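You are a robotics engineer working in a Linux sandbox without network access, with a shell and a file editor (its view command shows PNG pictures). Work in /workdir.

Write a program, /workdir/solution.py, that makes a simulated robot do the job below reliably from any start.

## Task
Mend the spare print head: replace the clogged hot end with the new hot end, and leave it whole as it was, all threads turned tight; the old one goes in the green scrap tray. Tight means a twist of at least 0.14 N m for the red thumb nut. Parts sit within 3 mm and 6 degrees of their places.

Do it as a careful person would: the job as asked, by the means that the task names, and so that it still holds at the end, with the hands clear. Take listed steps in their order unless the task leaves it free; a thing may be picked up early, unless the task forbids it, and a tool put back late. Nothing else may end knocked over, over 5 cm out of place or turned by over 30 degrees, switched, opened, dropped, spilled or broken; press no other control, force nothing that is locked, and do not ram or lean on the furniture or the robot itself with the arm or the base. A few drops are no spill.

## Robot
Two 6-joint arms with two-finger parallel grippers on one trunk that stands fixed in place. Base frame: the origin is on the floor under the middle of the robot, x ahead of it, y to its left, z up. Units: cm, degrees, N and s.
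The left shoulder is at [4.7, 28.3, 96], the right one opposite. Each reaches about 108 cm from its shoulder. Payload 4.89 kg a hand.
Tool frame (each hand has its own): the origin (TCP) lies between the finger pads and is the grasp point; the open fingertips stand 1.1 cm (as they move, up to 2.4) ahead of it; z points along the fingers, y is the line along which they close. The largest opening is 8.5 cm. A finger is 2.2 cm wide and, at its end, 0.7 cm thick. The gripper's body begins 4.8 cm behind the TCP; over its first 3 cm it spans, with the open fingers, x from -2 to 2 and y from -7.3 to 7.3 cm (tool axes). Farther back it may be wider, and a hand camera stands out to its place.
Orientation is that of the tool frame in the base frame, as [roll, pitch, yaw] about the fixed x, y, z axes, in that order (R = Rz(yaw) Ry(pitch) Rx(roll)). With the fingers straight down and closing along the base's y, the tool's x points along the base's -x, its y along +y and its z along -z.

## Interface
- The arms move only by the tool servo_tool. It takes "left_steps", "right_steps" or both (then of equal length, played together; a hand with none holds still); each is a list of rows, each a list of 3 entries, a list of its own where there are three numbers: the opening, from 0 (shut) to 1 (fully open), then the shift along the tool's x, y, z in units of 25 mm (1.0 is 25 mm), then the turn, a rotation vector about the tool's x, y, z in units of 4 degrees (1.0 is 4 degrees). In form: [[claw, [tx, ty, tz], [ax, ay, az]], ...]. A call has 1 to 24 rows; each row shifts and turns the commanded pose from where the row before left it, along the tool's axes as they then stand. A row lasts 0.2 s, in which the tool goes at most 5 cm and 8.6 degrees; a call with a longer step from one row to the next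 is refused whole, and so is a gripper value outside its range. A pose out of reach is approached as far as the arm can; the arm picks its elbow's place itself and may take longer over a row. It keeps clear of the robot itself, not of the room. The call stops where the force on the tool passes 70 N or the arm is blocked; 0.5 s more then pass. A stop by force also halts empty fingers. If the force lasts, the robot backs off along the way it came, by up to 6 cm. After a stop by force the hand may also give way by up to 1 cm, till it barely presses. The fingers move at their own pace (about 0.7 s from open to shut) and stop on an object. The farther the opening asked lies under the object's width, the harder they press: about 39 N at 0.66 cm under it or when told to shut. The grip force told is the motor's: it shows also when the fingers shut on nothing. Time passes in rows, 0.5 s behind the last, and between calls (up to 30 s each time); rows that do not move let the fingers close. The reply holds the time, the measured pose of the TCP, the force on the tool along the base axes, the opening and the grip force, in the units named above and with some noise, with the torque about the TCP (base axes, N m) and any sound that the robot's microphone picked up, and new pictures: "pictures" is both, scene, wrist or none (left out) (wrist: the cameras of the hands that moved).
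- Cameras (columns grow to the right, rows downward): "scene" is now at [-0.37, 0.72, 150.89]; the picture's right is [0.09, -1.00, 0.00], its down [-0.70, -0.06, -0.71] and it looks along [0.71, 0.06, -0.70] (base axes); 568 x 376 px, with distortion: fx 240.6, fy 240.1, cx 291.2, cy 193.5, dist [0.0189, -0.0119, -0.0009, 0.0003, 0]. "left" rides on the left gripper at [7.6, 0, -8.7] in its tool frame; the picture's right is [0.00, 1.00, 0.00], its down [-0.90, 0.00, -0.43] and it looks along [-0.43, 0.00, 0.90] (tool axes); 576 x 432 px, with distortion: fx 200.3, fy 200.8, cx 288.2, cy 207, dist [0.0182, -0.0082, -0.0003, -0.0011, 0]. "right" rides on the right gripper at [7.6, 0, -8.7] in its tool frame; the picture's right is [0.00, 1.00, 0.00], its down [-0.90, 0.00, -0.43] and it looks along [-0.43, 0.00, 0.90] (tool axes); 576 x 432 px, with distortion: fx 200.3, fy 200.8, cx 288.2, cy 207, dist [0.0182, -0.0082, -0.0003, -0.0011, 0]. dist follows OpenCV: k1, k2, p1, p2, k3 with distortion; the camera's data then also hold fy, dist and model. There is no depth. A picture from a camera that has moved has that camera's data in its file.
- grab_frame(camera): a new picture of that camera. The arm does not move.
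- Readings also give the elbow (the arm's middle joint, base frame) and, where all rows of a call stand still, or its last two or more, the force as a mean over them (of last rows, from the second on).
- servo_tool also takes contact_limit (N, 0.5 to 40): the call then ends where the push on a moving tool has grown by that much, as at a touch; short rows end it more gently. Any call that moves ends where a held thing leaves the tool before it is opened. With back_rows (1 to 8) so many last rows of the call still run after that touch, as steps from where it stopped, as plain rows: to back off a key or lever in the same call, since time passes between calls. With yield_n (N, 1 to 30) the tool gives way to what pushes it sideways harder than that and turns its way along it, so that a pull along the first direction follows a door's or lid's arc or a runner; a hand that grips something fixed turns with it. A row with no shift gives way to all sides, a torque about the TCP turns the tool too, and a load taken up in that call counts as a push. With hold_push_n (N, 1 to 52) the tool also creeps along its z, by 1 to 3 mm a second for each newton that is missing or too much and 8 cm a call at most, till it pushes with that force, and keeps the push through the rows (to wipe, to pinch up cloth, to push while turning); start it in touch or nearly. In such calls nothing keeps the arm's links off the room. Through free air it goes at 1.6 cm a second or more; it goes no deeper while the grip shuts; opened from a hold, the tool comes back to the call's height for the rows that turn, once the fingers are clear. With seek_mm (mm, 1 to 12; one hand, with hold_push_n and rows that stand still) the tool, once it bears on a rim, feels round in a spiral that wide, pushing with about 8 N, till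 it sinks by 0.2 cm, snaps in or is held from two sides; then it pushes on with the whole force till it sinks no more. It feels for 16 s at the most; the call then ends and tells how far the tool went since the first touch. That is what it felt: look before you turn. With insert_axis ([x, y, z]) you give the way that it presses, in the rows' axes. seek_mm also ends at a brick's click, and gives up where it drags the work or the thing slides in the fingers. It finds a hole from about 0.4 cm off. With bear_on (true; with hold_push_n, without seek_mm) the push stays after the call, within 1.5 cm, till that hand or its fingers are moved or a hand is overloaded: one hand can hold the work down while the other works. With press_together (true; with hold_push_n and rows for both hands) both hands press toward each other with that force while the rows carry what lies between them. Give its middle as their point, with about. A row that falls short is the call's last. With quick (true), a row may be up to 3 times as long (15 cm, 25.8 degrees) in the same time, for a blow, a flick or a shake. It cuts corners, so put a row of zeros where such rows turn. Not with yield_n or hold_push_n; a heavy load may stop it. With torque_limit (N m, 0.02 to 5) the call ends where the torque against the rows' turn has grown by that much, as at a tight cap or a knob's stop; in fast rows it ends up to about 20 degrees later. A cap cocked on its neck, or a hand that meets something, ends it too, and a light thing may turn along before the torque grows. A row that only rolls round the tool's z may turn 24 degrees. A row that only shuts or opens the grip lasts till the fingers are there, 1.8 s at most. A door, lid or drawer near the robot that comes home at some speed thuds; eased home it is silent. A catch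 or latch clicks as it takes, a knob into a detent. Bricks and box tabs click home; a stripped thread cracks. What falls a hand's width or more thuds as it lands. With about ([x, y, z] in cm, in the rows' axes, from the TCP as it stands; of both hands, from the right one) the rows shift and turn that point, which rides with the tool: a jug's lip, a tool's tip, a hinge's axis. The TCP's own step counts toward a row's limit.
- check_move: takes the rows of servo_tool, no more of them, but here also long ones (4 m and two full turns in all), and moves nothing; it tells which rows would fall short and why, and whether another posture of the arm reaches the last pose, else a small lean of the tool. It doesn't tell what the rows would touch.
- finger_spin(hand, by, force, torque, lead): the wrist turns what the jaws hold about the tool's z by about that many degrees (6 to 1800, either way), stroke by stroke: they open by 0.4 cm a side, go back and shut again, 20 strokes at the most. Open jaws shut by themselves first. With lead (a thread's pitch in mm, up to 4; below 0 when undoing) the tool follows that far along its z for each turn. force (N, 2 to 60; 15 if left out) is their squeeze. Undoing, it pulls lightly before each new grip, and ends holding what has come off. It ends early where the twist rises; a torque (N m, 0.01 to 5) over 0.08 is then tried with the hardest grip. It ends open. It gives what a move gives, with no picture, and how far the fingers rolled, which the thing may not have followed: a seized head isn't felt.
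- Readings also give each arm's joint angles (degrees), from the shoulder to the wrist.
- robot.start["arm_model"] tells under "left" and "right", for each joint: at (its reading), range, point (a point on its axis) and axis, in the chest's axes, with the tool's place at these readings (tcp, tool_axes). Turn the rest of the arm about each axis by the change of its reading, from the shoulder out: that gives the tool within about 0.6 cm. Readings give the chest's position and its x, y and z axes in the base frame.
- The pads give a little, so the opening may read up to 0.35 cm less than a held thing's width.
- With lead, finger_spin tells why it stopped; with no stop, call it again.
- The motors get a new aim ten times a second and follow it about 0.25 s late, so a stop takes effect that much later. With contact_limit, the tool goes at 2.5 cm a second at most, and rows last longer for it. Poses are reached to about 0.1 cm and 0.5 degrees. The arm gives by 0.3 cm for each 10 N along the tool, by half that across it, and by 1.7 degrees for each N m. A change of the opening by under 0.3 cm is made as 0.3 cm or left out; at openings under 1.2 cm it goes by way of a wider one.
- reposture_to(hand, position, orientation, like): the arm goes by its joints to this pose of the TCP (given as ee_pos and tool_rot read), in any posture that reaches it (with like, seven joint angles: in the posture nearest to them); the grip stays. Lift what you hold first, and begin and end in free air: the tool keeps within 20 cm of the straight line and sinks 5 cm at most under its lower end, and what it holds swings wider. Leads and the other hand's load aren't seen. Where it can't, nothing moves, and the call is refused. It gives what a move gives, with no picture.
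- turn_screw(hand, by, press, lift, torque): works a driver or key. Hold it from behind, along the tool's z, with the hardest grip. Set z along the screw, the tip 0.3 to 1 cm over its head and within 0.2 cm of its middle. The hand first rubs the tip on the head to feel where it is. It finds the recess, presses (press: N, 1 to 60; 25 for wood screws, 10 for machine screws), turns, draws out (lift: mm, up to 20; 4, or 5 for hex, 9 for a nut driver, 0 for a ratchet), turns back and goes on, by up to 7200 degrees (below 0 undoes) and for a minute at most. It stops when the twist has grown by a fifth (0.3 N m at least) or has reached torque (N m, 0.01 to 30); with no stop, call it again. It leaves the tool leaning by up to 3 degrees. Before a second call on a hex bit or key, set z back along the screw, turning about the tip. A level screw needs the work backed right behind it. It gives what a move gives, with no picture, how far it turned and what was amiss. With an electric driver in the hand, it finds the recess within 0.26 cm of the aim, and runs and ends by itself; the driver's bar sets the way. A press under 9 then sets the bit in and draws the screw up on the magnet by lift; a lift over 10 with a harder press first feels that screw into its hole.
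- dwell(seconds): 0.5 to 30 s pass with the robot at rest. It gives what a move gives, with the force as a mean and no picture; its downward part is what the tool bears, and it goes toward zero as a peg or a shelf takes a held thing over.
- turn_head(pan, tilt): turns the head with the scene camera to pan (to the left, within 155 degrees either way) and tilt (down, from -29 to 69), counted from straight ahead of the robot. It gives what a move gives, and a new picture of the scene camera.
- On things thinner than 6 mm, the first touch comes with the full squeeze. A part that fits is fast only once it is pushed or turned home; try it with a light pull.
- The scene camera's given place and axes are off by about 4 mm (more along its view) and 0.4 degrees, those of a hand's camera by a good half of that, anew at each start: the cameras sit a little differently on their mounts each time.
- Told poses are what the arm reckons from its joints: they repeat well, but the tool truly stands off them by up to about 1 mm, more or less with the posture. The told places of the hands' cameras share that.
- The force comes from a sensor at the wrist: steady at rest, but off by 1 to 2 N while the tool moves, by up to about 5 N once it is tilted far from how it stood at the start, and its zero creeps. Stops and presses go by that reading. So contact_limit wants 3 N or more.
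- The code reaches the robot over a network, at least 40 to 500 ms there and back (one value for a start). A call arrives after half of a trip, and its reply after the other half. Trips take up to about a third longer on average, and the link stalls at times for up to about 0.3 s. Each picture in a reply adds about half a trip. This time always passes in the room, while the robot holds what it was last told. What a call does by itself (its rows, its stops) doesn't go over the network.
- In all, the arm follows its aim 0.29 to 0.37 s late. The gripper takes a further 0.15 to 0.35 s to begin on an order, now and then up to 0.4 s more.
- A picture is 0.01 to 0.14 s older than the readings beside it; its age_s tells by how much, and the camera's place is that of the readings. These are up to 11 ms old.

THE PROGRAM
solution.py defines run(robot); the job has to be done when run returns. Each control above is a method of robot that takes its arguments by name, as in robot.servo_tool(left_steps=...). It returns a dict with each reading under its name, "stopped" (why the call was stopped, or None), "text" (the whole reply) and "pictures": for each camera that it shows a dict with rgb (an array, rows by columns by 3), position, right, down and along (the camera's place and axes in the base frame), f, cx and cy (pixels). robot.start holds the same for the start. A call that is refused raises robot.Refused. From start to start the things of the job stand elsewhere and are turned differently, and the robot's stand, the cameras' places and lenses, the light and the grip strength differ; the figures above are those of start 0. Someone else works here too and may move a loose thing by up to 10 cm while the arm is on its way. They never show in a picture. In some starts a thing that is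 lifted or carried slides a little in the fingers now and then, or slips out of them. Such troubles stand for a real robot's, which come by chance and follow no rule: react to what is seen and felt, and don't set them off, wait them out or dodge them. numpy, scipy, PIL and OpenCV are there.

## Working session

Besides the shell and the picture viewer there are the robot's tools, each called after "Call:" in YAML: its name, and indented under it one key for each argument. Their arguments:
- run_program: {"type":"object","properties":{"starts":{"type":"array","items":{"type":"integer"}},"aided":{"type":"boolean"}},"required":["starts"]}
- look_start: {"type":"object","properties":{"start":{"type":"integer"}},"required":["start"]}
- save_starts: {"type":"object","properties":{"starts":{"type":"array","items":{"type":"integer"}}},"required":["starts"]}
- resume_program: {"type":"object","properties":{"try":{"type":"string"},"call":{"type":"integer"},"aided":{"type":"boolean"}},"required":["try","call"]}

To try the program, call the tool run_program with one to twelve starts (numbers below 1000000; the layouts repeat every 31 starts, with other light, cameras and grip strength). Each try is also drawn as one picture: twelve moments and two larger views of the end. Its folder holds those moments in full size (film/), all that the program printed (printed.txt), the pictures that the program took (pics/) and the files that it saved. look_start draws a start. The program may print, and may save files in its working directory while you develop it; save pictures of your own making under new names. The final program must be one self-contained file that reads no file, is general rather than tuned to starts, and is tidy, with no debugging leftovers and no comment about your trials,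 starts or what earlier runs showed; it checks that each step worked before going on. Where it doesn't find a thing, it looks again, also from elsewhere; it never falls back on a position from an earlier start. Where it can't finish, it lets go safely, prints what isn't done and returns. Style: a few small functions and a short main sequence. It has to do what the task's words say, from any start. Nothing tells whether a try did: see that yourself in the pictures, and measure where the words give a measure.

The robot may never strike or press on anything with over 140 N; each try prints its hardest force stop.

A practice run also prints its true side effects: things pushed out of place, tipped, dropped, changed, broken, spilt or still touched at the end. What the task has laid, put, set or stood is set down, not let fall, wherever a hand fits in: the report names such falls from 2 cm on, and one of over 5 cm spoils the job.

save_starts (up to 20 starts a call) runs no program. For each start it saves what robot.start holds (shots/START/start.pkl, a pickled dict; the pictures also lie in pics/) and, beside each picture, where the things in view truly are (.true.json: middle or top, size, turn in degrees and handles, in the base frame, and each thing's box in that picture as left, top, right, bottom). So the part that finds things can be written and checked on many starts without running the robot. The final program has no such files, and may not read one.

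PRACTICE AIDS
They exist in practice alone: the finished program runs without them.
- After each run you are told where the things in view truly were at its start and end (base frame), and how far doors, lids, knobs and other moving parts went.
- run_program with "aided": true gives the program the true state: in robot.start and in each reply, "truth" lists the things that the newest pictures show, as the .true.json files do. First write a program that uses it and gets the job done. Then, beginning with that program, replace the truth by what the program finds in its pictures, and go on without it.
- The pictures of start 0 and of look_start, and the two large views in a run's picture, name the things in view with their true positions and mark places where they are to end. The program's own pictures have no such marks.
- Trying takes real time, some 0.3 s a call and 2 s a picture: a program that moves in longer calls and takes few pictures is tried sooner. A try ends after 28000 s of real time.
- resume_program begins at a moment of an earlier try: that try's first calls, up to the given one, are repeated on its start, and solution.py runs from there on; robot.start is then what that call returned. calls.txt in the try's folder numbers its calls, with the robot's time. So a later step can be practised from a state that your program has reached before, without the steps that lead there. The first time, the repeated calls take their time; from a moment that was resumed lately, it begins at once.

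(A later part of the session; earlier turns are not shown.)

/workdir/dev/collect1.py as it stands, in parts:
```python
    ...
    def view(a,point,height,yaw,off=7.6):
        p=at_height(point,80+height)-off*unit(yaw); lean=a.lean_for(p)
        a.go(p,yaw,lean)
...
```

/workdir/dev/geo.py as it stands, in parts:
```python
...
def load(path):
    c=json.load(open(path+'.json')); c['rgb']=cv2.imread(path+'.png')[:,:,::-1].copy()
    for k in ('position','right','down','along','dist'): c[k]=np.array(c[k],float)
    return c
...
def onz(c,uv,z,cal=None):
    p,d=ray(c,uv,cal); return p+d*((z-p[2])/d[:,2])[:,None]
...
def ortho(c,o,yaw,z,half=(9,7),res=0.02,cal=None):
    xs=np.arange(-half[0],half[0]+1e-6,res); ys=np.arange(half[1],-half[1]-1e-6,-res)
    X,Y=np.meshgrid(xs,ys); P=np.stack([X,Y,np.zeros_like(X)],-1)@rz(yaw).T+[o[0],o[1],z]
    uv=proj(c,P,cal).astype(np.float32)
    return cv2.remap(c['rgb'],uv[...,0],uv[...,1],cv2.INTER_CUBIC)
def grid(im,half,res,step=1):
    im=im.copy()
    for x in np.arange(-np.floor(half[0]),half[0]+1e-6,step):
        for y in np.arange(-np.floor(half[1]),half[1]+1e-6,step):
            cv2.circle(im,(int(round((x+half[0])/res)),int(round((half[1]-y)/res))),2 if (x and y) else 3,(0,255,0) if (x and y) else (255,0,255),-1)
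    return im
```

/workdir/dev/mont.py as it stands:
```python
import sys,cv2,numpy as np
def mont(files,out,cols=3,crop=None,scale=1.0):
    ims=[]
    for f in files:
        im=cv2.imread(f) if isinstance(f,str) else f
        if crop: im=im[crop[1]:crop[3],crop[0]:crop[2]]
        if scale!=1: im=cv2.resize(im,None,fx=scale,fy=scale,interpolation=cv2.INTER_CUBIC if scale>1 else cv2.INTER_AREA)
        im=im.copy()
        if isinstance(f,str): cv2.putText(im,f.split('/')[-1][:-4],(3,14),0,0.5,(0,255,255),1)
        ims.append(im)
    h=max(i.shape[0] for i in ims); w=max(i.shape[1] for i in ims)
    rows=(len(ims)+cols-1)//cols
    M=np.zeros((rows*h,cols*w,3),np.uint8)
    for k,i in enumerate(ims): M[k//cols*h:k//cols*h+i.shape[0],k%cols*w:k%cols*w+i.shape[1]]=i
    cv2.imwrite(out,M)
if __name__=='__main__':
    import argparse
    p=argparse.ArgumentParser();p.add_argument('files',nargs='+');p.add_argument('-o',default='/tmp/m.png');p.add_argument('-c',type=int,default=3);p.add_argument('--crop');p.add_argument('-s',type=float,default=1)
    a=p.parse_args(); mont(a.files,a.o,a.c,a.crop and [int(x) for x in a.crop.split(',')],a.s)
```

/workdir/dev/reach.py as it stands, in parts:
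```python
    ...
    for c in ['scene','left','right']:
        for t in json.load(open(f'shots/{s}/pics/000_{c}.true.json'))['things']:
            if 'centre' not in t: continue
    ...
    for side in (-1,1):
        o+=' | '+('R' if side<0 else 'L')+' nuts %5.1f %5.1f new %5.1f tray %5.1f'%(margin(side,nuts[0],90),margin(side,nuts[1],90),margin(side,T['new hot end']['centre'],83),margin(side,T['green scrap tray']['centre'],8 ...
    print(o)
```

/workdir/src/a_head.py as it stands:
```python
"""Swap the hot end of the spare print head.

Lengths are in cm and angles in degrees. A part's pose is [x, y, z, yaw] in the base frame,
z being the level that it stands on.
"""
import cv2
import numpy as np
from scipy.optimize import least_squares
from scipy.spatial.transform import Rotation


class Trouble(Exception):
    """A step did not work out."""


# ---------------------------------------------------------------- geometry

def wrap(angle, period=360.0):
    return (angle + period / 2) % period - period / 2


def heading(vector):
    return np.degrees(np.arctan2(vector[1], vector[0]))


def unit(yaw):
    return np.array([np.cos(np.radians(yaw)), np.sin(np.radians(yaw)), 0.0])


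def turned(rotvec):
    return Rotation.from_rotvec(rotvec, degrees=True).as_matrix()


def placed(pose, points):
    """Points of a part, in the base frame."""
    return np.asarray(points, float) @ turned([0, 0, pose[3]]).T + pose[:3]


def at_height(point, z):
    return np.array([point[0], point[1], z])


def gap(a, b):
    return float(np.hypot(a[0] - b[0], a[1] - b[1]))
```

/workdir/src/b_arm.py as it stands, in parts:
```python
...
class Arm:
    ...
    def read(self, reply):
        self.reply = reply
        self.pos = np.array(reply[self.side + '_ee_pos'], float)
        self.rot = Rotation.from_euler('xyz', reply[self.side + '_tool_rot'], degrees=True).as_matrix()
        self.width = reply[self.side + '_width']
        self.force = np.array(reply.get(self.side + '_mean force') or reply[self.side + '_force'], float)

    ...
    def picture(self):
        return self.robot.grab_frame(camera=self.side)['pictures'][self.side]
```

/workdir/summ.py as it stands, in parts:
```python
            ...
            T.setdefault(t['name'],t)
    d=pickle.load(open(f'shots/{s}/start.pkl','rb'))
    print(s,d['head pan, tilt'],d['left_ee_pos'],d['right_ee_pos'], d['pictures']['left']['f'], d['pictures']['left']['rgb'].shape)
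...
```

```bash
cd /workdir; ls runs/018_start3; ls runs/018_start3/pics | grep png | tr '\n' ' '; python dev/mont.py $(for s in 2 3 5 7 9 12; do ls runs/018_start$s/pics/*.png | grep -v 000_ | sed -n '1p;2p;4p;9p;12p'; done) -c 5 -s 0.68 -o /tmp/m.png
```

```text
calls.txt
film
film.png
log.pkl
pics
printed.txt
solution.py
000_left.png 000_right.png 000_scene.png 004_right.png 006_right.png 008_right.png 011_right.png 013_right.png 015_right.png 018_right.png 024_left.png 026_left.png 028_left.png 033_left.png 035_left.png 041_left.png 
```

View /tmp/m.png

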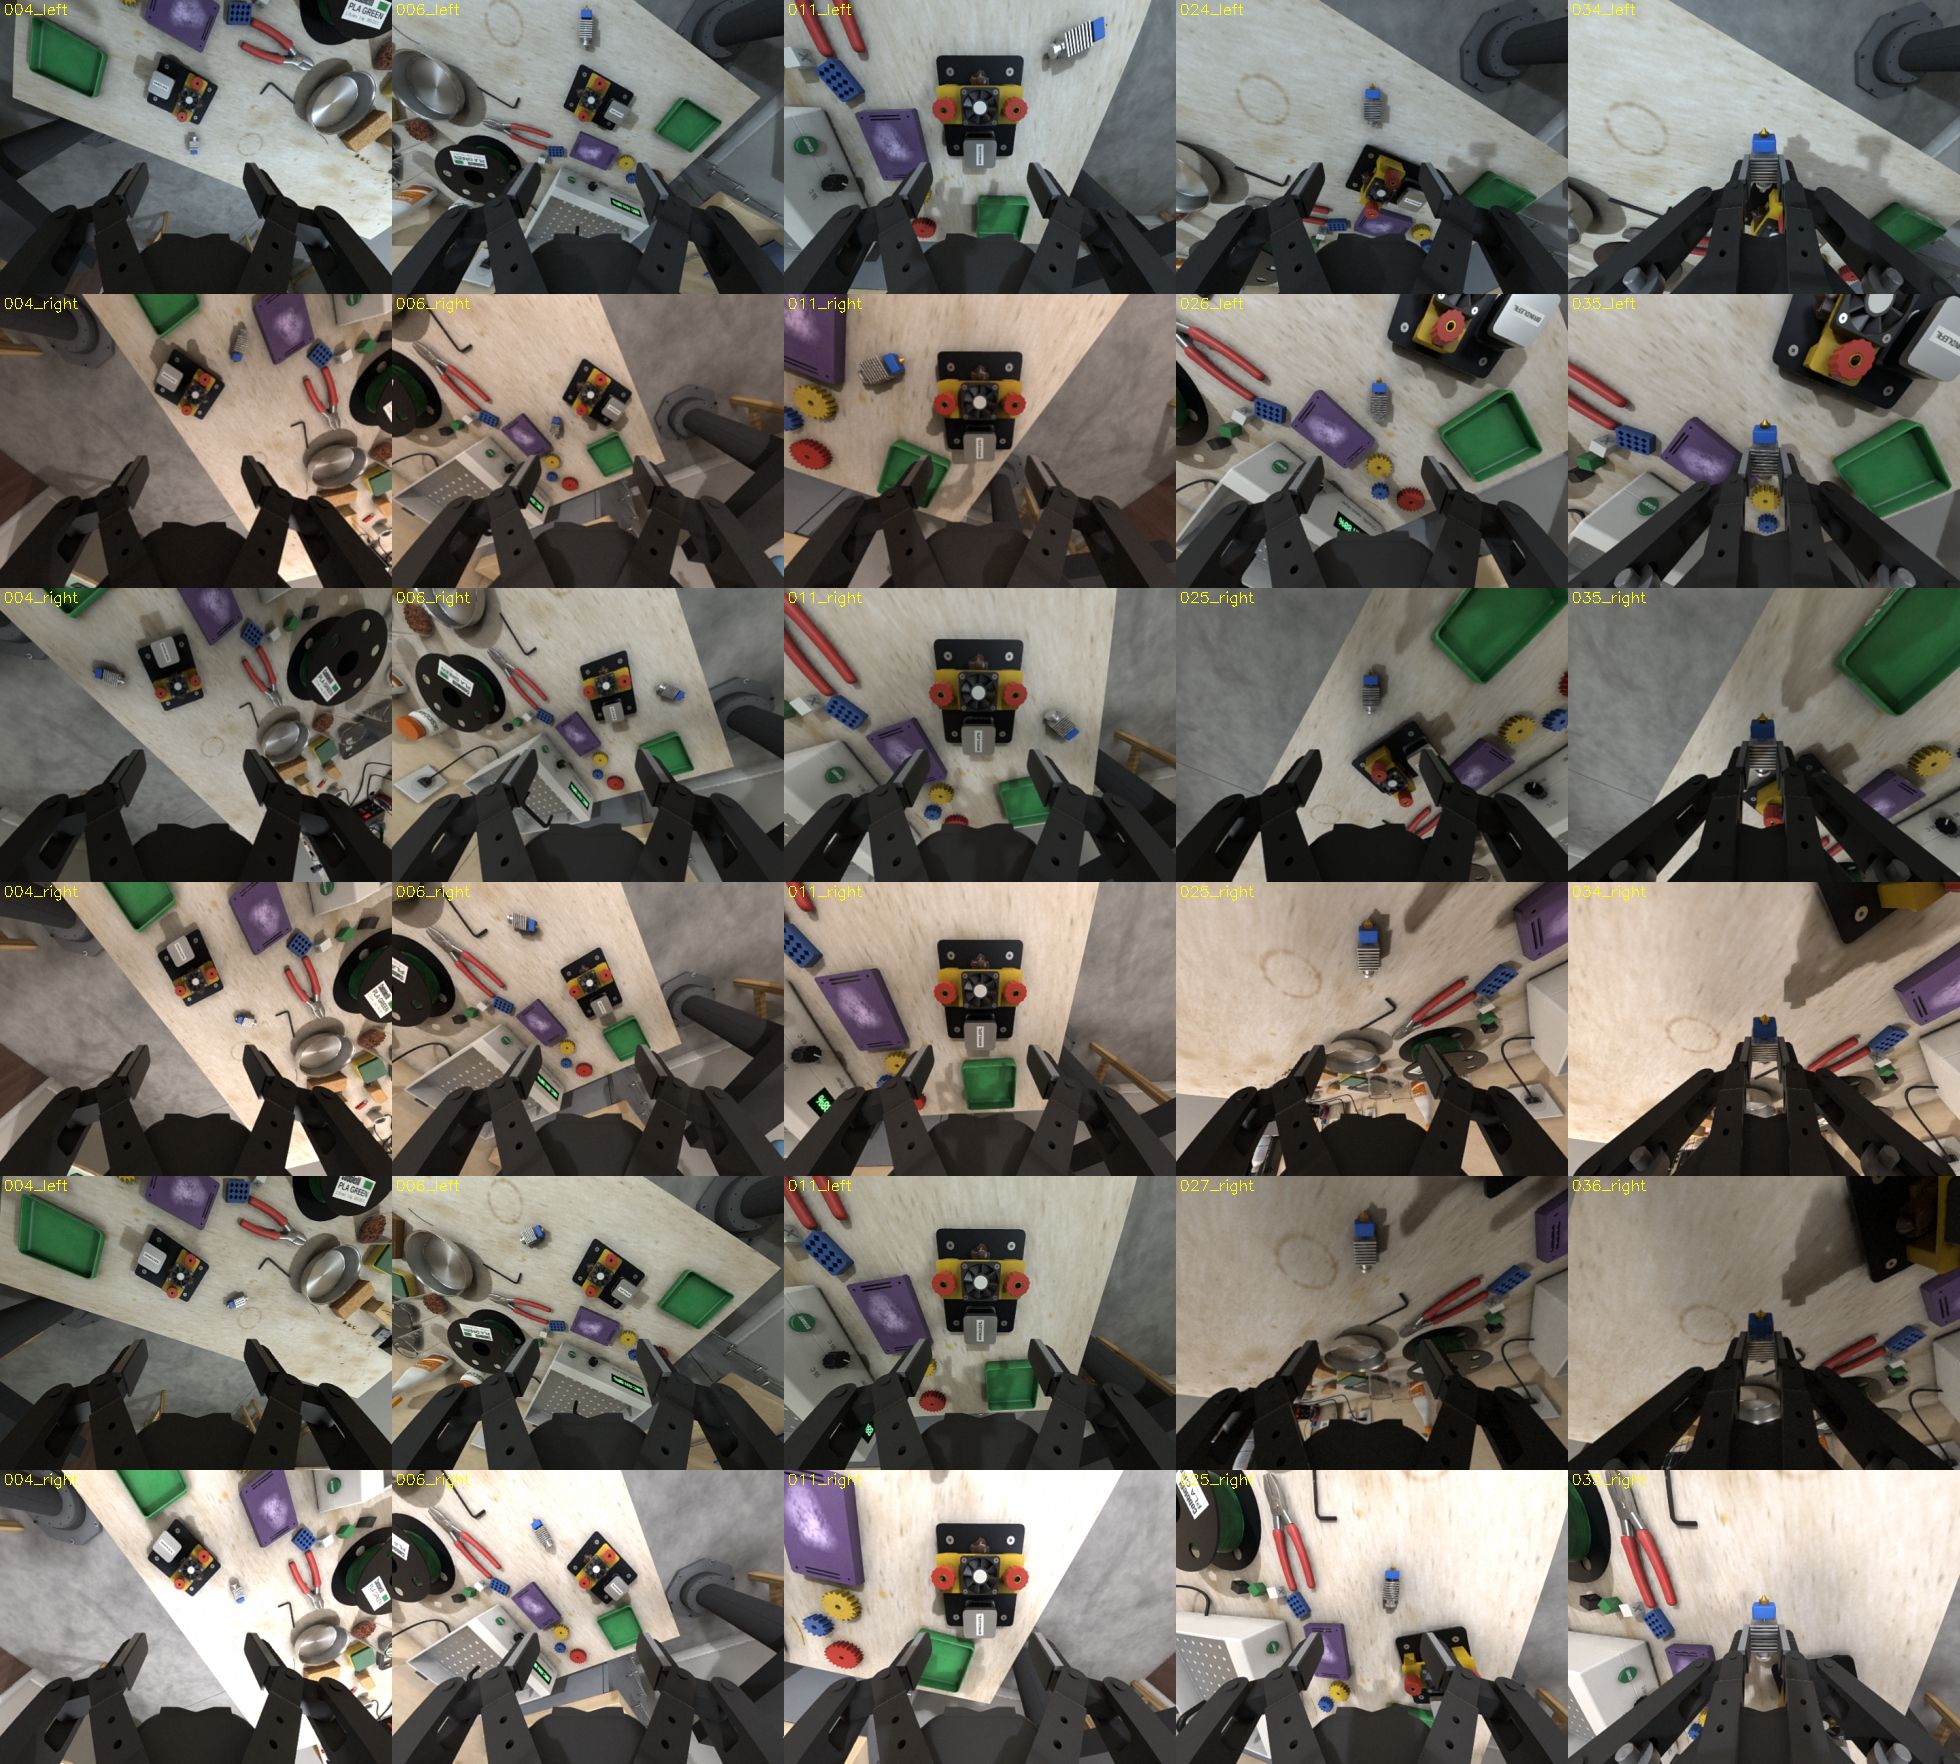

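```bash
cd /workdir; cat > /tmp/a.py <<'E'
import sys; sys.path.insert(0,'dev')
from geo import *
cal=np.load('/tmp/cal0.npy')[:6]
def L(r,i): return load(f'runs/{r}_start0/pics/{i:03d}_right')
ims=[]
def add(c,uv,z):
    p=onz(c,uv,z,cal)[0]; ims.append(grid(ortho(c,p,0,z,(1.5,1.5),0.01,cal),(1.5,1.5),0.01,0.5))
add(L('010',227),(233+108,50+40),81.8)
add(L('010',202),(131+108,115+40),81.8)
add(L('010',188),(120+108,140+40),81.8)
add(L('011',279),(180+108,140+40),83.0)
add(L('011',279),(180+108,235+40),83.0)
add(L('011',274),(180+108,117+40),83.0)
add(L('010',188),(255+108,63+40),82.2)
add(L('011',328),(180+108,202+40),82.2)
c=L('011',330); add(c,(180+108,202+40),c['position'][2]-8.7-1.0)
add(L('008',151),(178+108,57+40),82.2)
c=L('008',131);add(c,(180+108,202+40),c['position'][2]-8.7-1.0)
add(L('004',14),(288,170),86.8)
cv2.imwrite('/tmp/m.png',np.vstack([np.hstack(ims[i:i+6]) for i in range(0,12,6)])[:,:,::-1])
E
python /tmp/a.py
```

```text
(no output)
```

View /tmp/m.png

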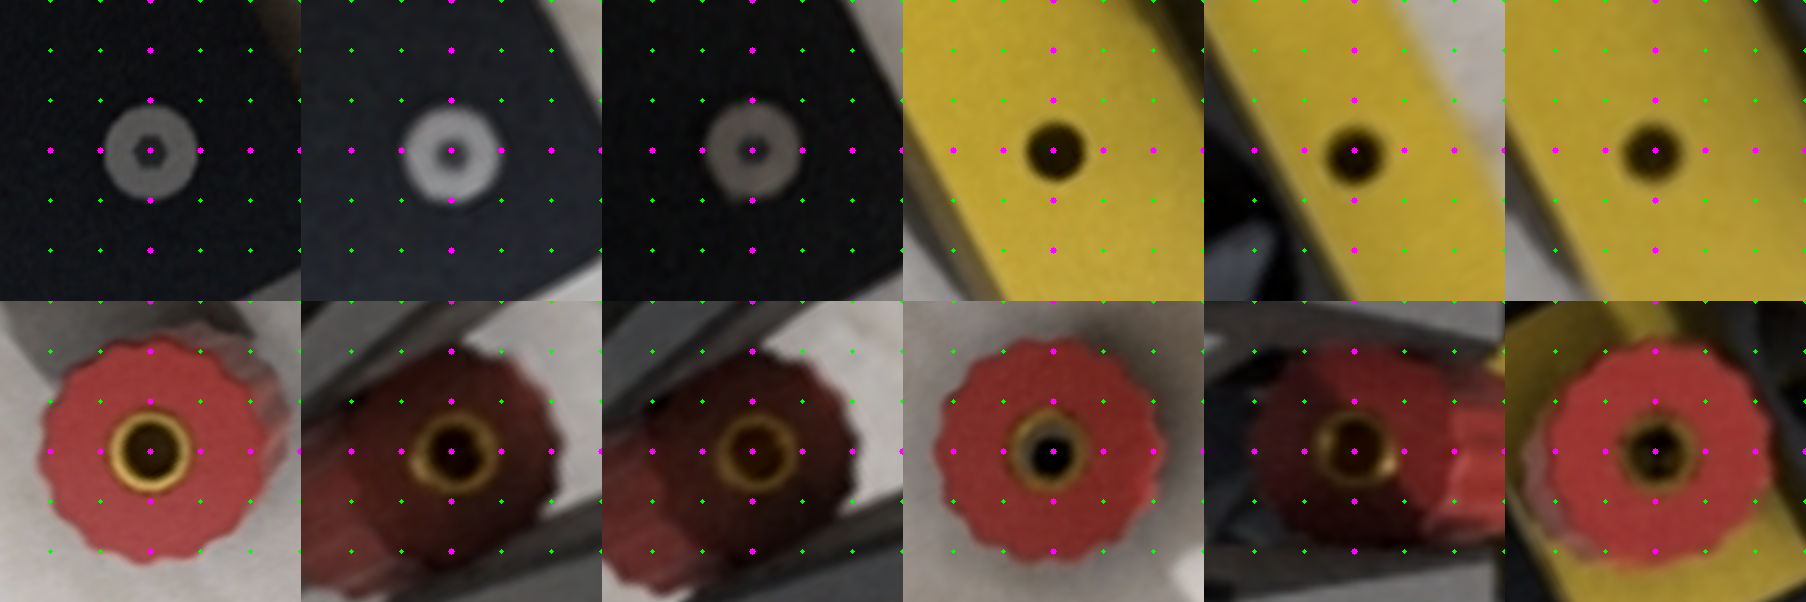

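```bash
cd /workdir; cat > src/c_view.py <<'E'

# ---------------------------------------------------------------- pictures

def ramp(value, zero, one):
    return np.clip((value - zero) / (one - zero), 0, 1)


def local_mean(image, sigma):
    return cv2.GaussianBlur(image, (0, 0), sigma)


def channels(rgb):
    """Maps of what each pixel looks like, little affected by the brightness of the light."""
    rgb = rgb.astype(np.float32)
    r, g, b = cv2.split(rgb / (rgb.sum(2, keepdims=True) + 12))
    grey, peak = rgb.mean(2), rgb.max(2)
    shade = peak / np.percentile(peak[:len(peak) // 2], 80)
    detail = np.sqrt(local_mean((grey - local_mean(grey, 1.5)) ** 2, 1.5)) / (local_mean(grey, 3) + 10)
    return {
        'grey': grey,
        'brass': g - b,
        'blueness': rgb[..., 2] - rgb[..., :2].mean(2),
        'red': ramp(r - g, 0.17, 0.27) * ramp(g - b, 0.14, 0.08),
        'yellow': ramp(g - b, 0.12, 0.2) * ramp(r - g, -0.08, -0.02),
        'green': ramp(g - np.maximum(r, b), 0.08, 0.16),
        'blue': ramp(b - r, 0.12, 0.24) * ramp(g - r, -0.01, 0.04),
        'brown': ramp(r - b, 0.1, 0.18) * ramp(g - b, 0.0, 0.03) * ramp(shade, 0.7, 0.5),
        'dark': ramp(shade, 0.5, 0.3),
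        'rough': ramp(detail, 0.02, 0.07),
    }


class View:
    """A picture with its camera; mount corrects the camera's told place and axes."""

    def __init__(self, picture, mount=np.zeros(6), finger_gap=None):
        u, _, vt = np.linalg.svd(np.array([picture['right'], picture['down'], picture['along']]).T)
        self.told_axes, self.told_place = u @ vt, np.array(picture['position'], float)
        self.focal = np.array([picture['f'], picture.get('fy', picture['f'])])
        self.centre = np.array([picture['cx'], picture['cy']])
        self.dist = picture.get('dist', [0] * 5)
        self.mount = mount
        self.rgb = picture['rgb']
        self.maps = channels(self.rgb)
        rows, columns = np.indices(self.rgb.shape[:2])
        across, down = (columns - self.centre[0]) / self.focal[0], (rows - self.centre[1]) / self.focal[1]
        clear = np.ones(rows.shape, bool)
        if finger_gap is not None:
            clear = (down < 0.06) | ((abs(across) < finger_gap / 28) & (down < 0.55))
        self.maps['clear'] = clear.astype(np.float32)

    @property
    def place(self):
        return self.told_place + self.told_axes @ self.mount[:3]

    def pixels(self, points):
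        local = (np.asarray(points, float) - self.place) @ self.told_axes @ turned(self.mount[3:])
        depth = np.maximum(local[..., 2], 1e-3)
        x, y = np.clip(local[..., 0] / depth, -1.9, 1.9), np.clip(local[..., 1] / depth, -1.9, 1.9)
        k1, k2, p1, p2, k3 = self.dist
        r2 = x * x + y * y
        bulge = 1 + r2 * (k1 + r2 * (k2 + r2 * k3))
        bent = [x * bulge + 2 * p1 * x * y + p2 * (r2 + 2 * x * x), y * bulge + 2 * p2 * x * y + p1 * (r2 + 2 * y * y)]
        return np.stack(bent, -1) * self.focal + self.centre

    def sample(self, image, points):
        """An image's values at a grid of points in space; zero outside the picture."""
        return cv2.remap(image, self.pixels(points).astype(np.float32), None, cv2.INTER_LINEAR)

    def shows(self, points):
        return self.sample(self.maps['clear'], np.reshape(points, (1, -1, 3))).min() > 0.99


def grid(half, cell):
    """A level square of points about the origin."""
    steps = np.arange(-round(half / cell), round(half / cell) + 1) * cell
    x, y = np.meshgrid(steps, steps)
    return np.stack([x, y, np.zeros_like(x)], -1)


def box(x0, x1, half_width):
    return lambda x, y: (x > x0) & (x < x1) & (abs(y) < half_width)


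def disc(radius, centre=0.0):
    return lambda x, y: np.hypot(x - centre, y) < radius


def between(inner, outer):
    return lambda x, y: outer(x, y) & ~inner(x, y)


# ---------------------------------------------------------------- the parts

class Part:
    """How a part looks: patches of (colour, height, shape), 'no ...' where a colour must be absent."""

    def __init__(self, name, radius, period, patches, threshold):
        self.name, self.radius, self.period = name, radius, period
        self.patches, self.threshold = patches, threshold


HEAD = Part('print head', 12.5, 360, [
    ('dark', 1.6, box(2.6, 5.0, 5.0)),
    ('dark', 1.6, between(box(-9, -2.5, 2.5), box(-8.3, -2.6, 5.0))),
    ('no dark', 1.6, between(box(-8.7, 5.4, 5.4), box(-9.7, 6.4, 6.4))),
    ('no dark', 6.0, box(-7.9, -4.7, 1.6)),
    ('yellow', 3.4, box(-2.1, 2.1, 4.7))], 0.4)
SHROUD = Part('fan shroud', 7.5, 180, [
    ('yellow', 3.0, lambda x, y: box(-2.1, 2.1, 4.7)(x, y) & (y > 2.3)),
    ('yellow', 3.0, lambda x, y: box(-2.1, 2.1, 4.7)(x, y) & (y < -2.3)),
    ('no yellow', 3.0, between(box(-2.4, 2.4, 5.0), box(-3.4, 3.4, 6.0))),
    ('no yellow', 4.0, box(-1.8, 1.8, 1.8))], 0.6)
NUT = Part('thumb nut', 3.0, 10, [
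    ('red', 1.4, disc(1.1)),
    ('no red', 1.1, between(disc(1.9), disc(2.8)))], 0.82)
NEW_END = Part('new hot end', 6.0, 360, [
    ('blue', 1.4, box(1.7, 2.9, 1.0)),
    ('no blue', 1.2, between(disc(1.7, 2.3), disc(2.8, 2.3))),
    ('no blue', 2.2, box(-1.2, 1.0, 1.2)),
    ('rough', 2.0, box(-2.4, 1.2, 1.1))], 0.7)
OLD_END = Part('clogged hot end', 6.0, 360, [
    ('brown', 1.6, box(-1.3, 2.9, 1.1)),
    ('brown', 1.2, box(-2.5, 3.4, 0.6)),
    ('no brown', 1.2, between(box(-2.9, 4.0, 1.7), box(-3.9, 5.0, 2.7)))], 0.6)
TRAY = Part('scrap tray', 10.5, 180, [
    ('green', 1.5, box(-6, 6, 5)),
    ('no green', 1.5, between(box(-6.5, 6.5, 5.5), box(-8, 8, 7)))], 0.75)


def candidates(view, part, near, reach, cell=0.25):
    """Poses within reach of a point where the picture looks like the part, the best first."""
    field = grid(reach + part.radius, cell) + near[:3]
    layers = []
    for colour, height, _ in part.patches:
        image = view.maps[colour.split()[-1]] * view.maps['clear']
        layers.append(view.sample(image, field + [0, 0, height]))
    yaws = np.arange(0, part.period, 6 if reach < 30 else 10)
    scores = []
    for yaw in yaws:
        local = grid(part.radius, cell) @ turned([0, 0, yaw])
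        score = 1.0
        for layer, (colour, _, shape) in zip(layers, part.patches):
            kernel = shape(local[..., 0], local[..., 1]).astype(np.float32)
            share = np.clip(cv2.filter2D(layer, -1, kernel / kernel.sum()), 0, 1)
            score = score * ((1 - share) ** 2 if colour.startswith('no ') else share)
        scores.append(score ** (1 / len(layers)))
    best, best_yaw = np.max(scores, 0), yaws[np.argmax(scores, 0)]
    best[np.linalg.norm(field - near[:3], axis=-1) > reach] = 0
    found = []
    while best.max() > part.threshold and len(found) < 4:
        index = np.unravel_index(best.argmax(), best.shape)
        found.append(np.r_[field[index], best_yaw[index], best.max()])
        best[np.linalg.norm(field - field[index], axis=-1) < part.radius * 0.6] = 0
    return found


SCREW_HEAD = ('grey', 0.16, 0.47, 0.75, 0.75)
STUD_HOLE = ('grey', 0.3, 9.0, 0.6, 0.75)
BRASS_RING = ('brass', 0.2, 0.43, 0.66, 0.55)


def landmark(view, kind, near, reach):
    """Middle of a level ring close to a point, or None."""
    channel, inner, outer, size, threshold = kind
    cell = 0.04
    field = grid(reach + size, cell) + near
    radius = np.linalg.norm(grid(size, cell), axis=-1)
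    blur = 0.9 * np.linalg.norm(near - view.place) / view.focal[0] / cell
    pattern = local_mean(((radius > inner) & (radius < outer)).astype(np.float32), blur)
    match = cv2.matchTemplate(view.sample(view.maps[channel], field), pattern, cv2.TM_CCOEFF_NORMED)
    weight = np.maximum(match - (match.max() - 0.08), 0) * (local_mean(match, 2) > 0)
    offsets = grid((len(match) - 1) / 2 * cell, cell)
    weight *= np.linalg.norm(offsets - offsets[np.unravel_index(match.argmax(), match.shape)], axis=-1) < 0.2
    if match.max() < threshold or not weight.any():
        return None
    landmark.score = match.max()
    point = near + (offsets * weight[..., None]).sum((0, 1)) / weight.sum()
    return point if gap(point, near) < reach - cell and view.shows(point + grid(outer % 9, 0.2)) else None

E
cat > dev/vt1.py <<'E'
import sys,pickle,json,time
exec(open('src/a_head.py').read()+open('src/c_view.py').read())
np.set_printoptions(precision=2,suppress=True,linewidth=200)
def truth(s):
    T={}
    for c in ['scene','left','right']:
        for t in json.load(open(f'shots/{s}/pics/000_{c}.true.json'))['things']:
            if 'centre' in t: T.setdefault(t['name'],t)
    return T
def pose(t,dx): return np.r_[(np.array(t['centre'])+dx*unit(t['yaw']))[:2],80,t['yaw']]
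def rep(cs,P,per=360): return ' '.join('(%.1f %d %.2f)'%(gap(c,P),wrap(c[3]-P[3],per),c[4]) for c in cs)
if __name__=='__main__':
    HEAD.threshold=0.3
    for s in range(31):
        d=pickle.load(open(f'shots/{s}/start.pkl','rb')); T=truth(s); t=time.time()
        v=View(d['pictures']['scene'])
        print(s,rep(candidates(v,HEAD,np.array([70,0,80.]),55,0.5),pose(T['spare print head'],1.65)),round(time.time()-t,1))
E
python dev/vt1.py
```

```text
0 (2.8 -168 0.65) (23.4 12 0.45) (6.3 12 0.40) (8.8 42 0.32) 1.1
1 (1.8 -2 0.67) (21.5 -12 0.47) (7.5 -2 0.39) (7.9 178 0.36) 1.0
2 (0.9 3 0.66) (20.0 -7 0.47) (8.2 173 0.41) (45.2 163 0.37) 1.0
3 (0.8 7 0.72) (23.2 -23 0.47) (8.1 7 0.40) (41.1 -73 0.40) 1.1
4 (0.2 0 0.76) (17.4 -60 0.45) (7.5 -170 0.44) (51.7 150 0.41) 1.1
5 (2.7 -160 0.67) (21.7 20 0.44) (5.6 10 0.39) (10.4 -180 0.32) 1.1
6 (1.3 -4 0.71) (23.0 -34 0.44) (8.0 176 0.40) (53.5 -34 0.38) 1.1
7 (2.2 9 0.69) (21.5 9 0.43) (7.4 169 0.41) (36.3 -81 0.37) 1.0
8 (3.6 0 0.70) (24.7 0 0.44) (6.6 0 0.40) (10.8 170 0.37) 1.0
9 (4.2 -160 0.66) (29.2 -100 0.44) (19.0 10 0.44) (4.5 -10 0.42) 1.0
10 (2.5 -161 0.67) (21.0 -1 0.48) (5.7 -1 0.40) (42.5 -151 0.38) 1.0
11 (0.0 8 0.69) (7.8 128 0.48) (23.3 -2 0.47) (41.8 -62 0.41) 1.0
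12 (1.0 -3 0.72) (21.6 -23 0.43) (7.7 117 0.39) (7.9 -13 0.39) 1.0
13 (0.4 3 0.70) (18.9 -27 0.44) (7.5 -7 0.40) (7.5 173 0.35) 1.0
14 (1.4 -12 0.71) (25.1 58 0.44) (8.9 -172 0.32) 1.0
15 (1.1 -2 0.75) (50.3 -42 0.48) (53.4 -12 0.46) (18.4 -22 0.44) 1.0
16 (1.3 -2 0.71) (12.2 48 0.48) (7.1 -12 0.42) (7.8 178 0.38) 1.0
17 (1.6 -165 0.66) (18.3 -5 0.45) (7.0 -25 0.41) (48.5 -65 0.41) 1.0
18 (1.4 4 0.71) (26.2 -176 0.46) (8.5 134 0.41) (7.0 -6 0.37) 1.0
19 (3.6 -161 0.64) (24.3 9 0.41) (4.2 -81 0.33) (6.9 -11 0.32) 1.0
20 (2.7 -170 0.66) (19.1 0 0.49) (26.8 -140 0.42) (5.9 0 0.42) 1.0
21 (0.6 7 0.68) (30.4 -43 0.42) (7.2 17 0.42) (7.8 -13 0.36) 1.0
22 (1.8 -159 0.65) (17.7 21 0.46) (6.7 1 0.40) (14.0 -139 0.35) 1.0
23 (0.7 1 0.72) (20.1 151 0.46) (47.8 -179 0.40) (7.9 161 0.38) 1.0
24 (1.8 3 0.72) (19.5 -17 0.45) (6.9 13 0.39) (7.6 163 0.38) 1.0
25 (2.7 -163 0.67) (20.0 17 0.44) (6.6 -3 0.39) (9.0 -173 0.34) 1.0
26 (1.9 3 0.67) (51.1 -27 0.55) (52.4 -37 0.50) (42.3 3 0.50) 1.0
27 (1.5 -3 0.67) (19.5 -23 0.44) (8.7 -33 0.40) (6.7 177 0.38) 1.0
28 (2.0 2 0.68) (21.5 -8 0.47) (49.4 -108 0.43) (43.4 12 0.43) 1.0
29 (1.3 0 0.70) (20.8 -20 0.44) (7.1 170 0.38) (8.6 160 0.36) 1.0
30 (1.1 -157 0.68) (6.7 -7 0.46) (13.2 -87 0.46) (8.6 -177 0.35) 1.0
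```

```bash
cd /workdir; cat > dev/vt2.py <<'E'
exec(open('dev/vt1.py').read().split("if __name__")[0])
SCREWS=np.array([[3.55,3.65,1.8],[3.55,-3.65,1.8],[-6.85,3.65,1.8],[-6.85,-3.65,1.8]])
for p in (HEAD,NEW_END,TRAY,NUT,SHROUD,OLD_END): p.threshold-=0.1
for s in (2,3,5,7,9,12):
    log=pickle.load(open(f'runs/018_start{s}/log.pkl','rb'))
    print('start',s)
    for e in log:
        v=View(e['pic'],finger_gap=e['width']); T=e['truth']; H=pose(T['spare print head'],1.65); E=pose(T['new hot end'],-.55); t=time.time()
        if e['tag']=='wide':
            print(' w',rep(candidates(v,HEAD,H,12)[:2],H),'|',rep(candidates(v,NEW_END,H,35,0.3)[:3],E),'|',rep(candidates(v,TRAY,H,40,0.5)[:2],pose(T['green scrap tray'],0),180),'|',*['%.2f'%c[4] for p in (NUT,SHROUD,OLD_END) for c in candidates(v,p,H,30,0.3)[:1] or [[0]*5]],round(time.time()-t,1))
        if e['tag']=='head':
            c=candidates(v,HEAD,H,4)
            o=[]
            for q in placed(c[0],SCREWS):
                m=landmark(v,SCREW_HEAD,q,0.9); o.append('   -   ' if m is None else '%.1f:%.2f'%(gap(m,q),landmark.score))
            print(' h',rep(c[:1],H),*o)
        if e['tag'] in('hot','hover'):
            print(' e',rep(candidates(v,NEW_END,E,12,0.15)[:2],E),round(time.time()-t,1))
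E
python dev/vt2.py
```

```text
start 2
 w (0.4 1 0.70) (7.2 7 0.37) | (0.3 8 0.96) (27.8 98 0.82) (28.8 -122 0.79) | (0.1 -5 0.96) | 0.88 0.63 0.60 2.3
 w (0.2 1 0.77) (7.4 1 0.39) | (0.3 8 0.98) (28.5 78 0.84) (28.3 -122 0.80) | (0.4 -5 0.95) | 0.92 0.72 0.65 2.2
 w (0.2 1 0.72) (7.5 1 0.37) | (0.3 8 0.98) (28.8 -122 0.84) (27.7 98 0.84) |  | 0.90 0.69 0.68 2.3
 h (0.2 1 0.76) 0.3:0.98 0.3:0.98 0.1:0.98 0.1:0.98
 h (0.2 1 0.74) 0.3:0.94 0.3:0.91    -    0.1:0.97
 h (0.2 1 0.63)    -    0.2:0.82 0.4:0.96 0.3:0.97
 h (0.2 1 0.68) 0.3:0.94 0.3:0.97 0.1:0.98    -   
 e (0.2 6 0.98) 0.6
 e (0.2 6 0.98) 0.6
 e (0.2 6 0.98) (4.1 -180 0.63) 0.6
start 3
 w (0.2 -1 0.71) (7.3 5 0.39) | (0.4 7 0.95) (19.4 -143 0.84) (13.7 87 0.81) | (4.6 45 0.66) | 0.93 0.68 0.69 2.3
 w (0.2 -1 0.75) (7.3 -1 0.38) | (0.5 7 0.96) (17.2 97 0.92) (19.7 -143 0.85) | (0.5 5 0.96) | 0.93 0.71 0.71 2.2
 w (0.0 -1 0.73) (7.5 173 0.37) | (0.4 7 0.96) (19.9 -73 0.89) (17.3 97 0.86) | (0.4 -5 0.97) | 0.92 0.72 0.71 2.2
 h (0.2 -1 0.77) 0.3:0.98 0.1:0.98 0.4:0.99 0.3:0.99
 h (0.0 -1 0.72) 0.1:0.93 0.3:0.93    -    0.4:0.98
 h (0.0 -1 0.71)    -    0.1:0.83 0.4:0.98 0.3:0.99
 h (0.2 -1 0.70) 0.4:0.95 0.1:0.98 0.5:0.98    -   
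 e (0.1 3 0.97) 0.6
 e (0.1 3 0.97) 0.6
 e (0.2 -3 0.99) (4.2 171 0.61) 0.6
start 5
 w (0.4 0 0.75) (7.6 0 0.37) | (0.4 -1 0.99) (32.9 -41 0.83) (28.7 179 0.82) |  | 0.89 0.74 0.73 2.3
 w (0.4 0 0.78) (7.4 0 0.40) | (0.5 -1 0.97) (29.4 -161 0.92) (29.7 159 0.84) |  | 0.92 0.74 0.68 2.2
 w (0.4 0 0.74) (7.8 0 0.38) | (32.1 -41 0.86) (33.6 49 0.82) (28.8 159 0.81) |  | 0.90 0.73 0.80 2.2
 h (0.2 0 0.77) 0.2:0.99 0.2:0.98 0.2:0.99 0.1:0.99
 h (0.5 0 0.71) 0.2:0.92 0.3:0.92    -    0.3:0.99
 h (0.6 0 0.67) 0.2:0.80    -    0.3:0.98 0.2:0.98
 h (0.2 0 0.73) 0.1:0.94 0.0:0.99 0.1:0.99    -   
 e (0.4 -3 0.97) (3.9 129 0.60) 0.6
 e (0.2 3 0.97) (3.9 129 0.61) 0.6
 e (0.3 -3 0.98) (4.3 153 0.66) 0.6
start 7
 w (0.0 1 0.75) (7.6 1 0.37) | (0.4 10 0.95) (18.2 -50 0.83) (19.9 170 0.82) | (3.8 45 0.73) | 0.92 0.72 0.75 2.2
 w (0.2 1 0.78) (7.5 1 0.38) | (0.7 10 0.97) (38.1 -170 0.94) (18.2 -50 0.85) | (0.4 5 0.82) | 0.93 0.73 0.67 2.2
 w (0.2 1 0.75) (7.3 -5 0.37) | (0.3 0 0.97) (21.1 30 0.88) (39.0 90 0.87) | (0.4 5 0.89) | 0.92 0.72 0.74 2.2
 h (0.2 1 0.79) 0.4:0.98 0.2:0.98 0.3:0.98 0.2:0.97
 h (0.2 1 0.74) 0.3:0.94 0.1:0.92    -    0.3:0.97
 h (0.0 1 0.69)    -    0.1:0.81 0.3:0.95 0.2:0.97
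 h (0.0 1 0.75) 0.3:0.92 0.2:0.97 0.2:0.98    -   
 e (0.3 0 0.97) (3.9 150 0.68) 0.6
 e (0.3 0 0.97) (3.9 150 0.68) 0.6
 e (0.2 0 0.97) (4.2 150 0.80) 0.6
start 9
 w (0.0 2 0.74) (7.5 -4 0.38) | (0.4 6 0.96) (23.4 166 0.83) (21.4 -54 0.82) | (0.1 -5 0.96) | 0.90 0.70 0.63 2.2
 w (0.2 2 0.77) (7.3 -4 0.39) | (0.5 6 0.99) (21.1 -54 0.84) (24.0 146 0.84) | (0.1 -5 0.96) | 0.92 0.75 0.69 2.2
 w (0.2 2 0.73) (7.4 2 0.37) | (0.2 6 0.99) (21.3 -54 0.85) (24.0 146 0.84) |  | 0.90 0.71 0.69 2.2
 h (0.2 2 0.76) 0.2:0.97 0.3:0.97 0.2:0.98 0.3:0.98
 h (0.2 2 0.74) 0.3:0.94 0.3:0.92    -    0.3:0.97
 h (0.2 2 0.67)    -    0.3:0.78 0.4:0.96 0.1:0.97
 h (0.2 2 0.71) 0.2:0.92 0.4:0.96 0.2:0.97    -   
 e (0.3 -4 0.98) (4.0 140 0.67) 0.6
 e (0.3 -4 0.98) (4.0 140 0.69) 0.6
 e (0.3 -4 0.98) (4.0 146 0.81) 0.6
start 12
 w (0.6 3 0.70) (7.0 9 0.39) | (0.2 7 0.95) (18.1 177 0.84) (17.2 37 0.82) | (3.3 45 0.71) | 0.92 0.67 0.67 2.2
 w (0.0 -3 0.74) (7.5 -3 0.40) | (0.3 -3 0.98) (32.5 37 0.91) (32.6 -83 0.86) | (0.5 5 0.87) | 0.93 0.71 0.64 2.2
 w (0.0 -3 0.71) (7.5 -3 0.39) | (0.6 7 0.97) (18.1 177 0.86) (33.5 -53 0.86) | (0.2 5 0.94) | 0.91 0.71 0.75 2.2
 h (0.2 -3 0.74) 0.3:0.98 0.2:0.98 0.4:0.99 0.3:0.98
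 h (0.2 -3 0.72) 0.4:0.94 0.4:0.92    -    0.2:0.97
 h (0.2 -3 0.66)    -    0.5:0.82 0.2:0.97 0.4:0.98
 h (0.4 3 0.69) 0.4:0.92 0.5:0.97 0.2:0.98    -   
 e (0.0 -1 0.99) 0.6
 e (0.0 -1 0.99) 0.6
 e (0.0 -1 0.99) 0.6
```

```bash
cd /workdir; cat > dev/vt3.py <<'E'
exec(open('dev/vt1.py').read().split("if __name__")[0])
np.set_printoptions(precision=3)
SCREWS=np.array([[3.55,3.65,1.8],[3.55,-3.65,1.8],[-6.85,3.65,1.8],[-6.85,-3.65,1.8]])
NUTS=np.array([[0,3.6,6.8],[0,-3.6,6.8]])
obs=[];H0=[];S=(2,3,5,7,9,12)
for i,s in enumerate(S):
    log=pickle.load(open(f'runs/018_start{s}/log.pkl','rb'))
    for e in log:
        if e['tag'] not in ('head','wide'): continue
        v=View(e['pic'],finger_gap=e['width']); H=pose(e['truth']['spare print head'],1.65)
        for j,q in enumerate(placed(H,SCREWS)):
            m=landmark(v,SCREW_HEAD,q,0.9)
            if m is not None and landmark.score>0.9: obs.append((i,v,j,v.pixels(m),e['tag'],landmark.score))
        for j,q in enumerate(placed(H,NUTS)):
            m=landmark(v,BRASS_RING,q,0.6) if e['tag']=='head' else None
            if m is not None: obs.append((i,v,4+j,v.pixels(m),e['tag'],landmark.score))
    H0.append(H)
def model(g): return np.array([[g[0],g[2],1.8],[g[0],-g[2],1.8],[g[1],g[2],1.8],[g[1],-g[2],1.8],[0,g[3],g[4]],[0,-g[3],g[4]]])
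def res(x,w=True):
    M=model(x[:5]); out=[]
    for i,v,j,uv,tag,sc in obs:
        p=x[5+10*i:15+10*i]; v.mount=p[:6]
        out.append((v.pixels(placed(p[6:],M[j]))-uv)*(1 if j<4 or not w else 0.5))
    if not w: return np.array(out)
    return np.concatenate(out+[x[5+10*i:11+10*i]/0.25*0.15 for i in range(len(S))])
x0=np.r_[3.55,-6.85,3.65,3.6,6.8,np.concatenate([np.r_[np.zeros(6),H] for H in H0])]
r=least_squares(res,x0,loss='soft_l1',f_scale=0.3); print(r.x[:5])
for i,s in enumerate(S): print(s,r.x[5+10*i:11+10*i],r.x[11+10*i:15+10*i]-H0[i])
R=res(r.x,False)
for tag in ('head','wide'):
  for js in ((0,1,2,3),(4,5)):
    m=np.array([o[4]==tag and o[2] in js for o in obs]); 
    if m.any(): print(tag,js,m.sum(),R[m].std(0),abs(R[m]).max(),np.percentile([o[5] for o,k in zip(obs,m) if k],[0,10,50]))
pickle.dump({s:r.x[5+10*i:15+10*i] for i,s in enumerate(S)},open('/tmp/cals.pkl','wb'))
E
python dev/vt3.py
```

```text
[ 3.516 -6.809  3.611  3.61   6.78 ]
2 [-0.055  0.03  -0.137 -0.049  0.294 -0.379] [ 0.09  -0.041  0.1    0.289]
3 [ 0.107  0.048 -0.46  -0.047  0.031 -0.041] [-0.002  0.031  0.008  0.099]
5 [ 0.107  0.139  0.224 -0.229  0.222 -0.07 ] [-0.031 -0.024  0.07  -0.3  ]
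7 [-0.079 -0.105 -0.122  0.11   0.196  0.202] [-0.045  0.019 -0.35  -0.026]
9 [0.002 0.084 0.1   0.1   0.066 0.184] [ 0.084 -0.001  0.225 -0.509]
12 [ 0.021  0.063  0.121  0.049 -0.004  0.038] [ 0.075  0.052  0.037 -0.305]
head (0, 1, 2, 3) 72 [0.142 0.19 ] 0.5377412020017402 [0.914 0.925 0.975]
head (4, 5) 46 [0.289 0.281] 0.946026809715022 [0.653 0.715 0.807]
wide (0, 1, 2, 3) 53 [0.122 0.142] 0.4719554337636396 [0.9   0.931 0.971]
```

```bash
cd /workdir; cat > dev/vt4.py <<'E'
exec(open('dev/vt1.py').read().split("if __name__")[0])
cals=pickle.load(open('/tmp/cals.pkl','rb')); rows=[]
for s in (2,5,7,12,9,3):
    log=pickle.load(open(f'runs/018_start{s}/log.pkl','rb')); ims=[]
    for e in log:
        if e['tag'] not in ('hover','grip','lifted'): continue
        v=View(e['pic'],cals[s][:6] if e['side']==log[0]['side'] else np.zeros(6)); t=e['truth']['new hot end']; E=pose(t,-.55); E[2]=t['centre'][2]-1.1+cals[s][8]-80
        x,y=np.meshgrid(np.arange(-3,4.5,.0125),np.arange(-1.8,1.8,.0125))
        im=v.sample(v.rgb,placed(E,np.stack([x,y,x*0+2.2],-1)))
        im=np.clip(im*(200/np.percentile(im,95)),0,255).astype(np.uint8)
        for k in (-1.2,0,1.2,2,3): im[:30,int((k+3)/.0125)]=(255,0,255); im[140:150,int((k+3)/.0125)]=(255,0,255)
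        ims.append(im)
    rows.append(np.hstack(ims))
cv2.imwrite('/tmp/m.png',np.vstack(rows)[:,:,::-1])
E
python dev/vt4.py
```

```text
(no output)
```

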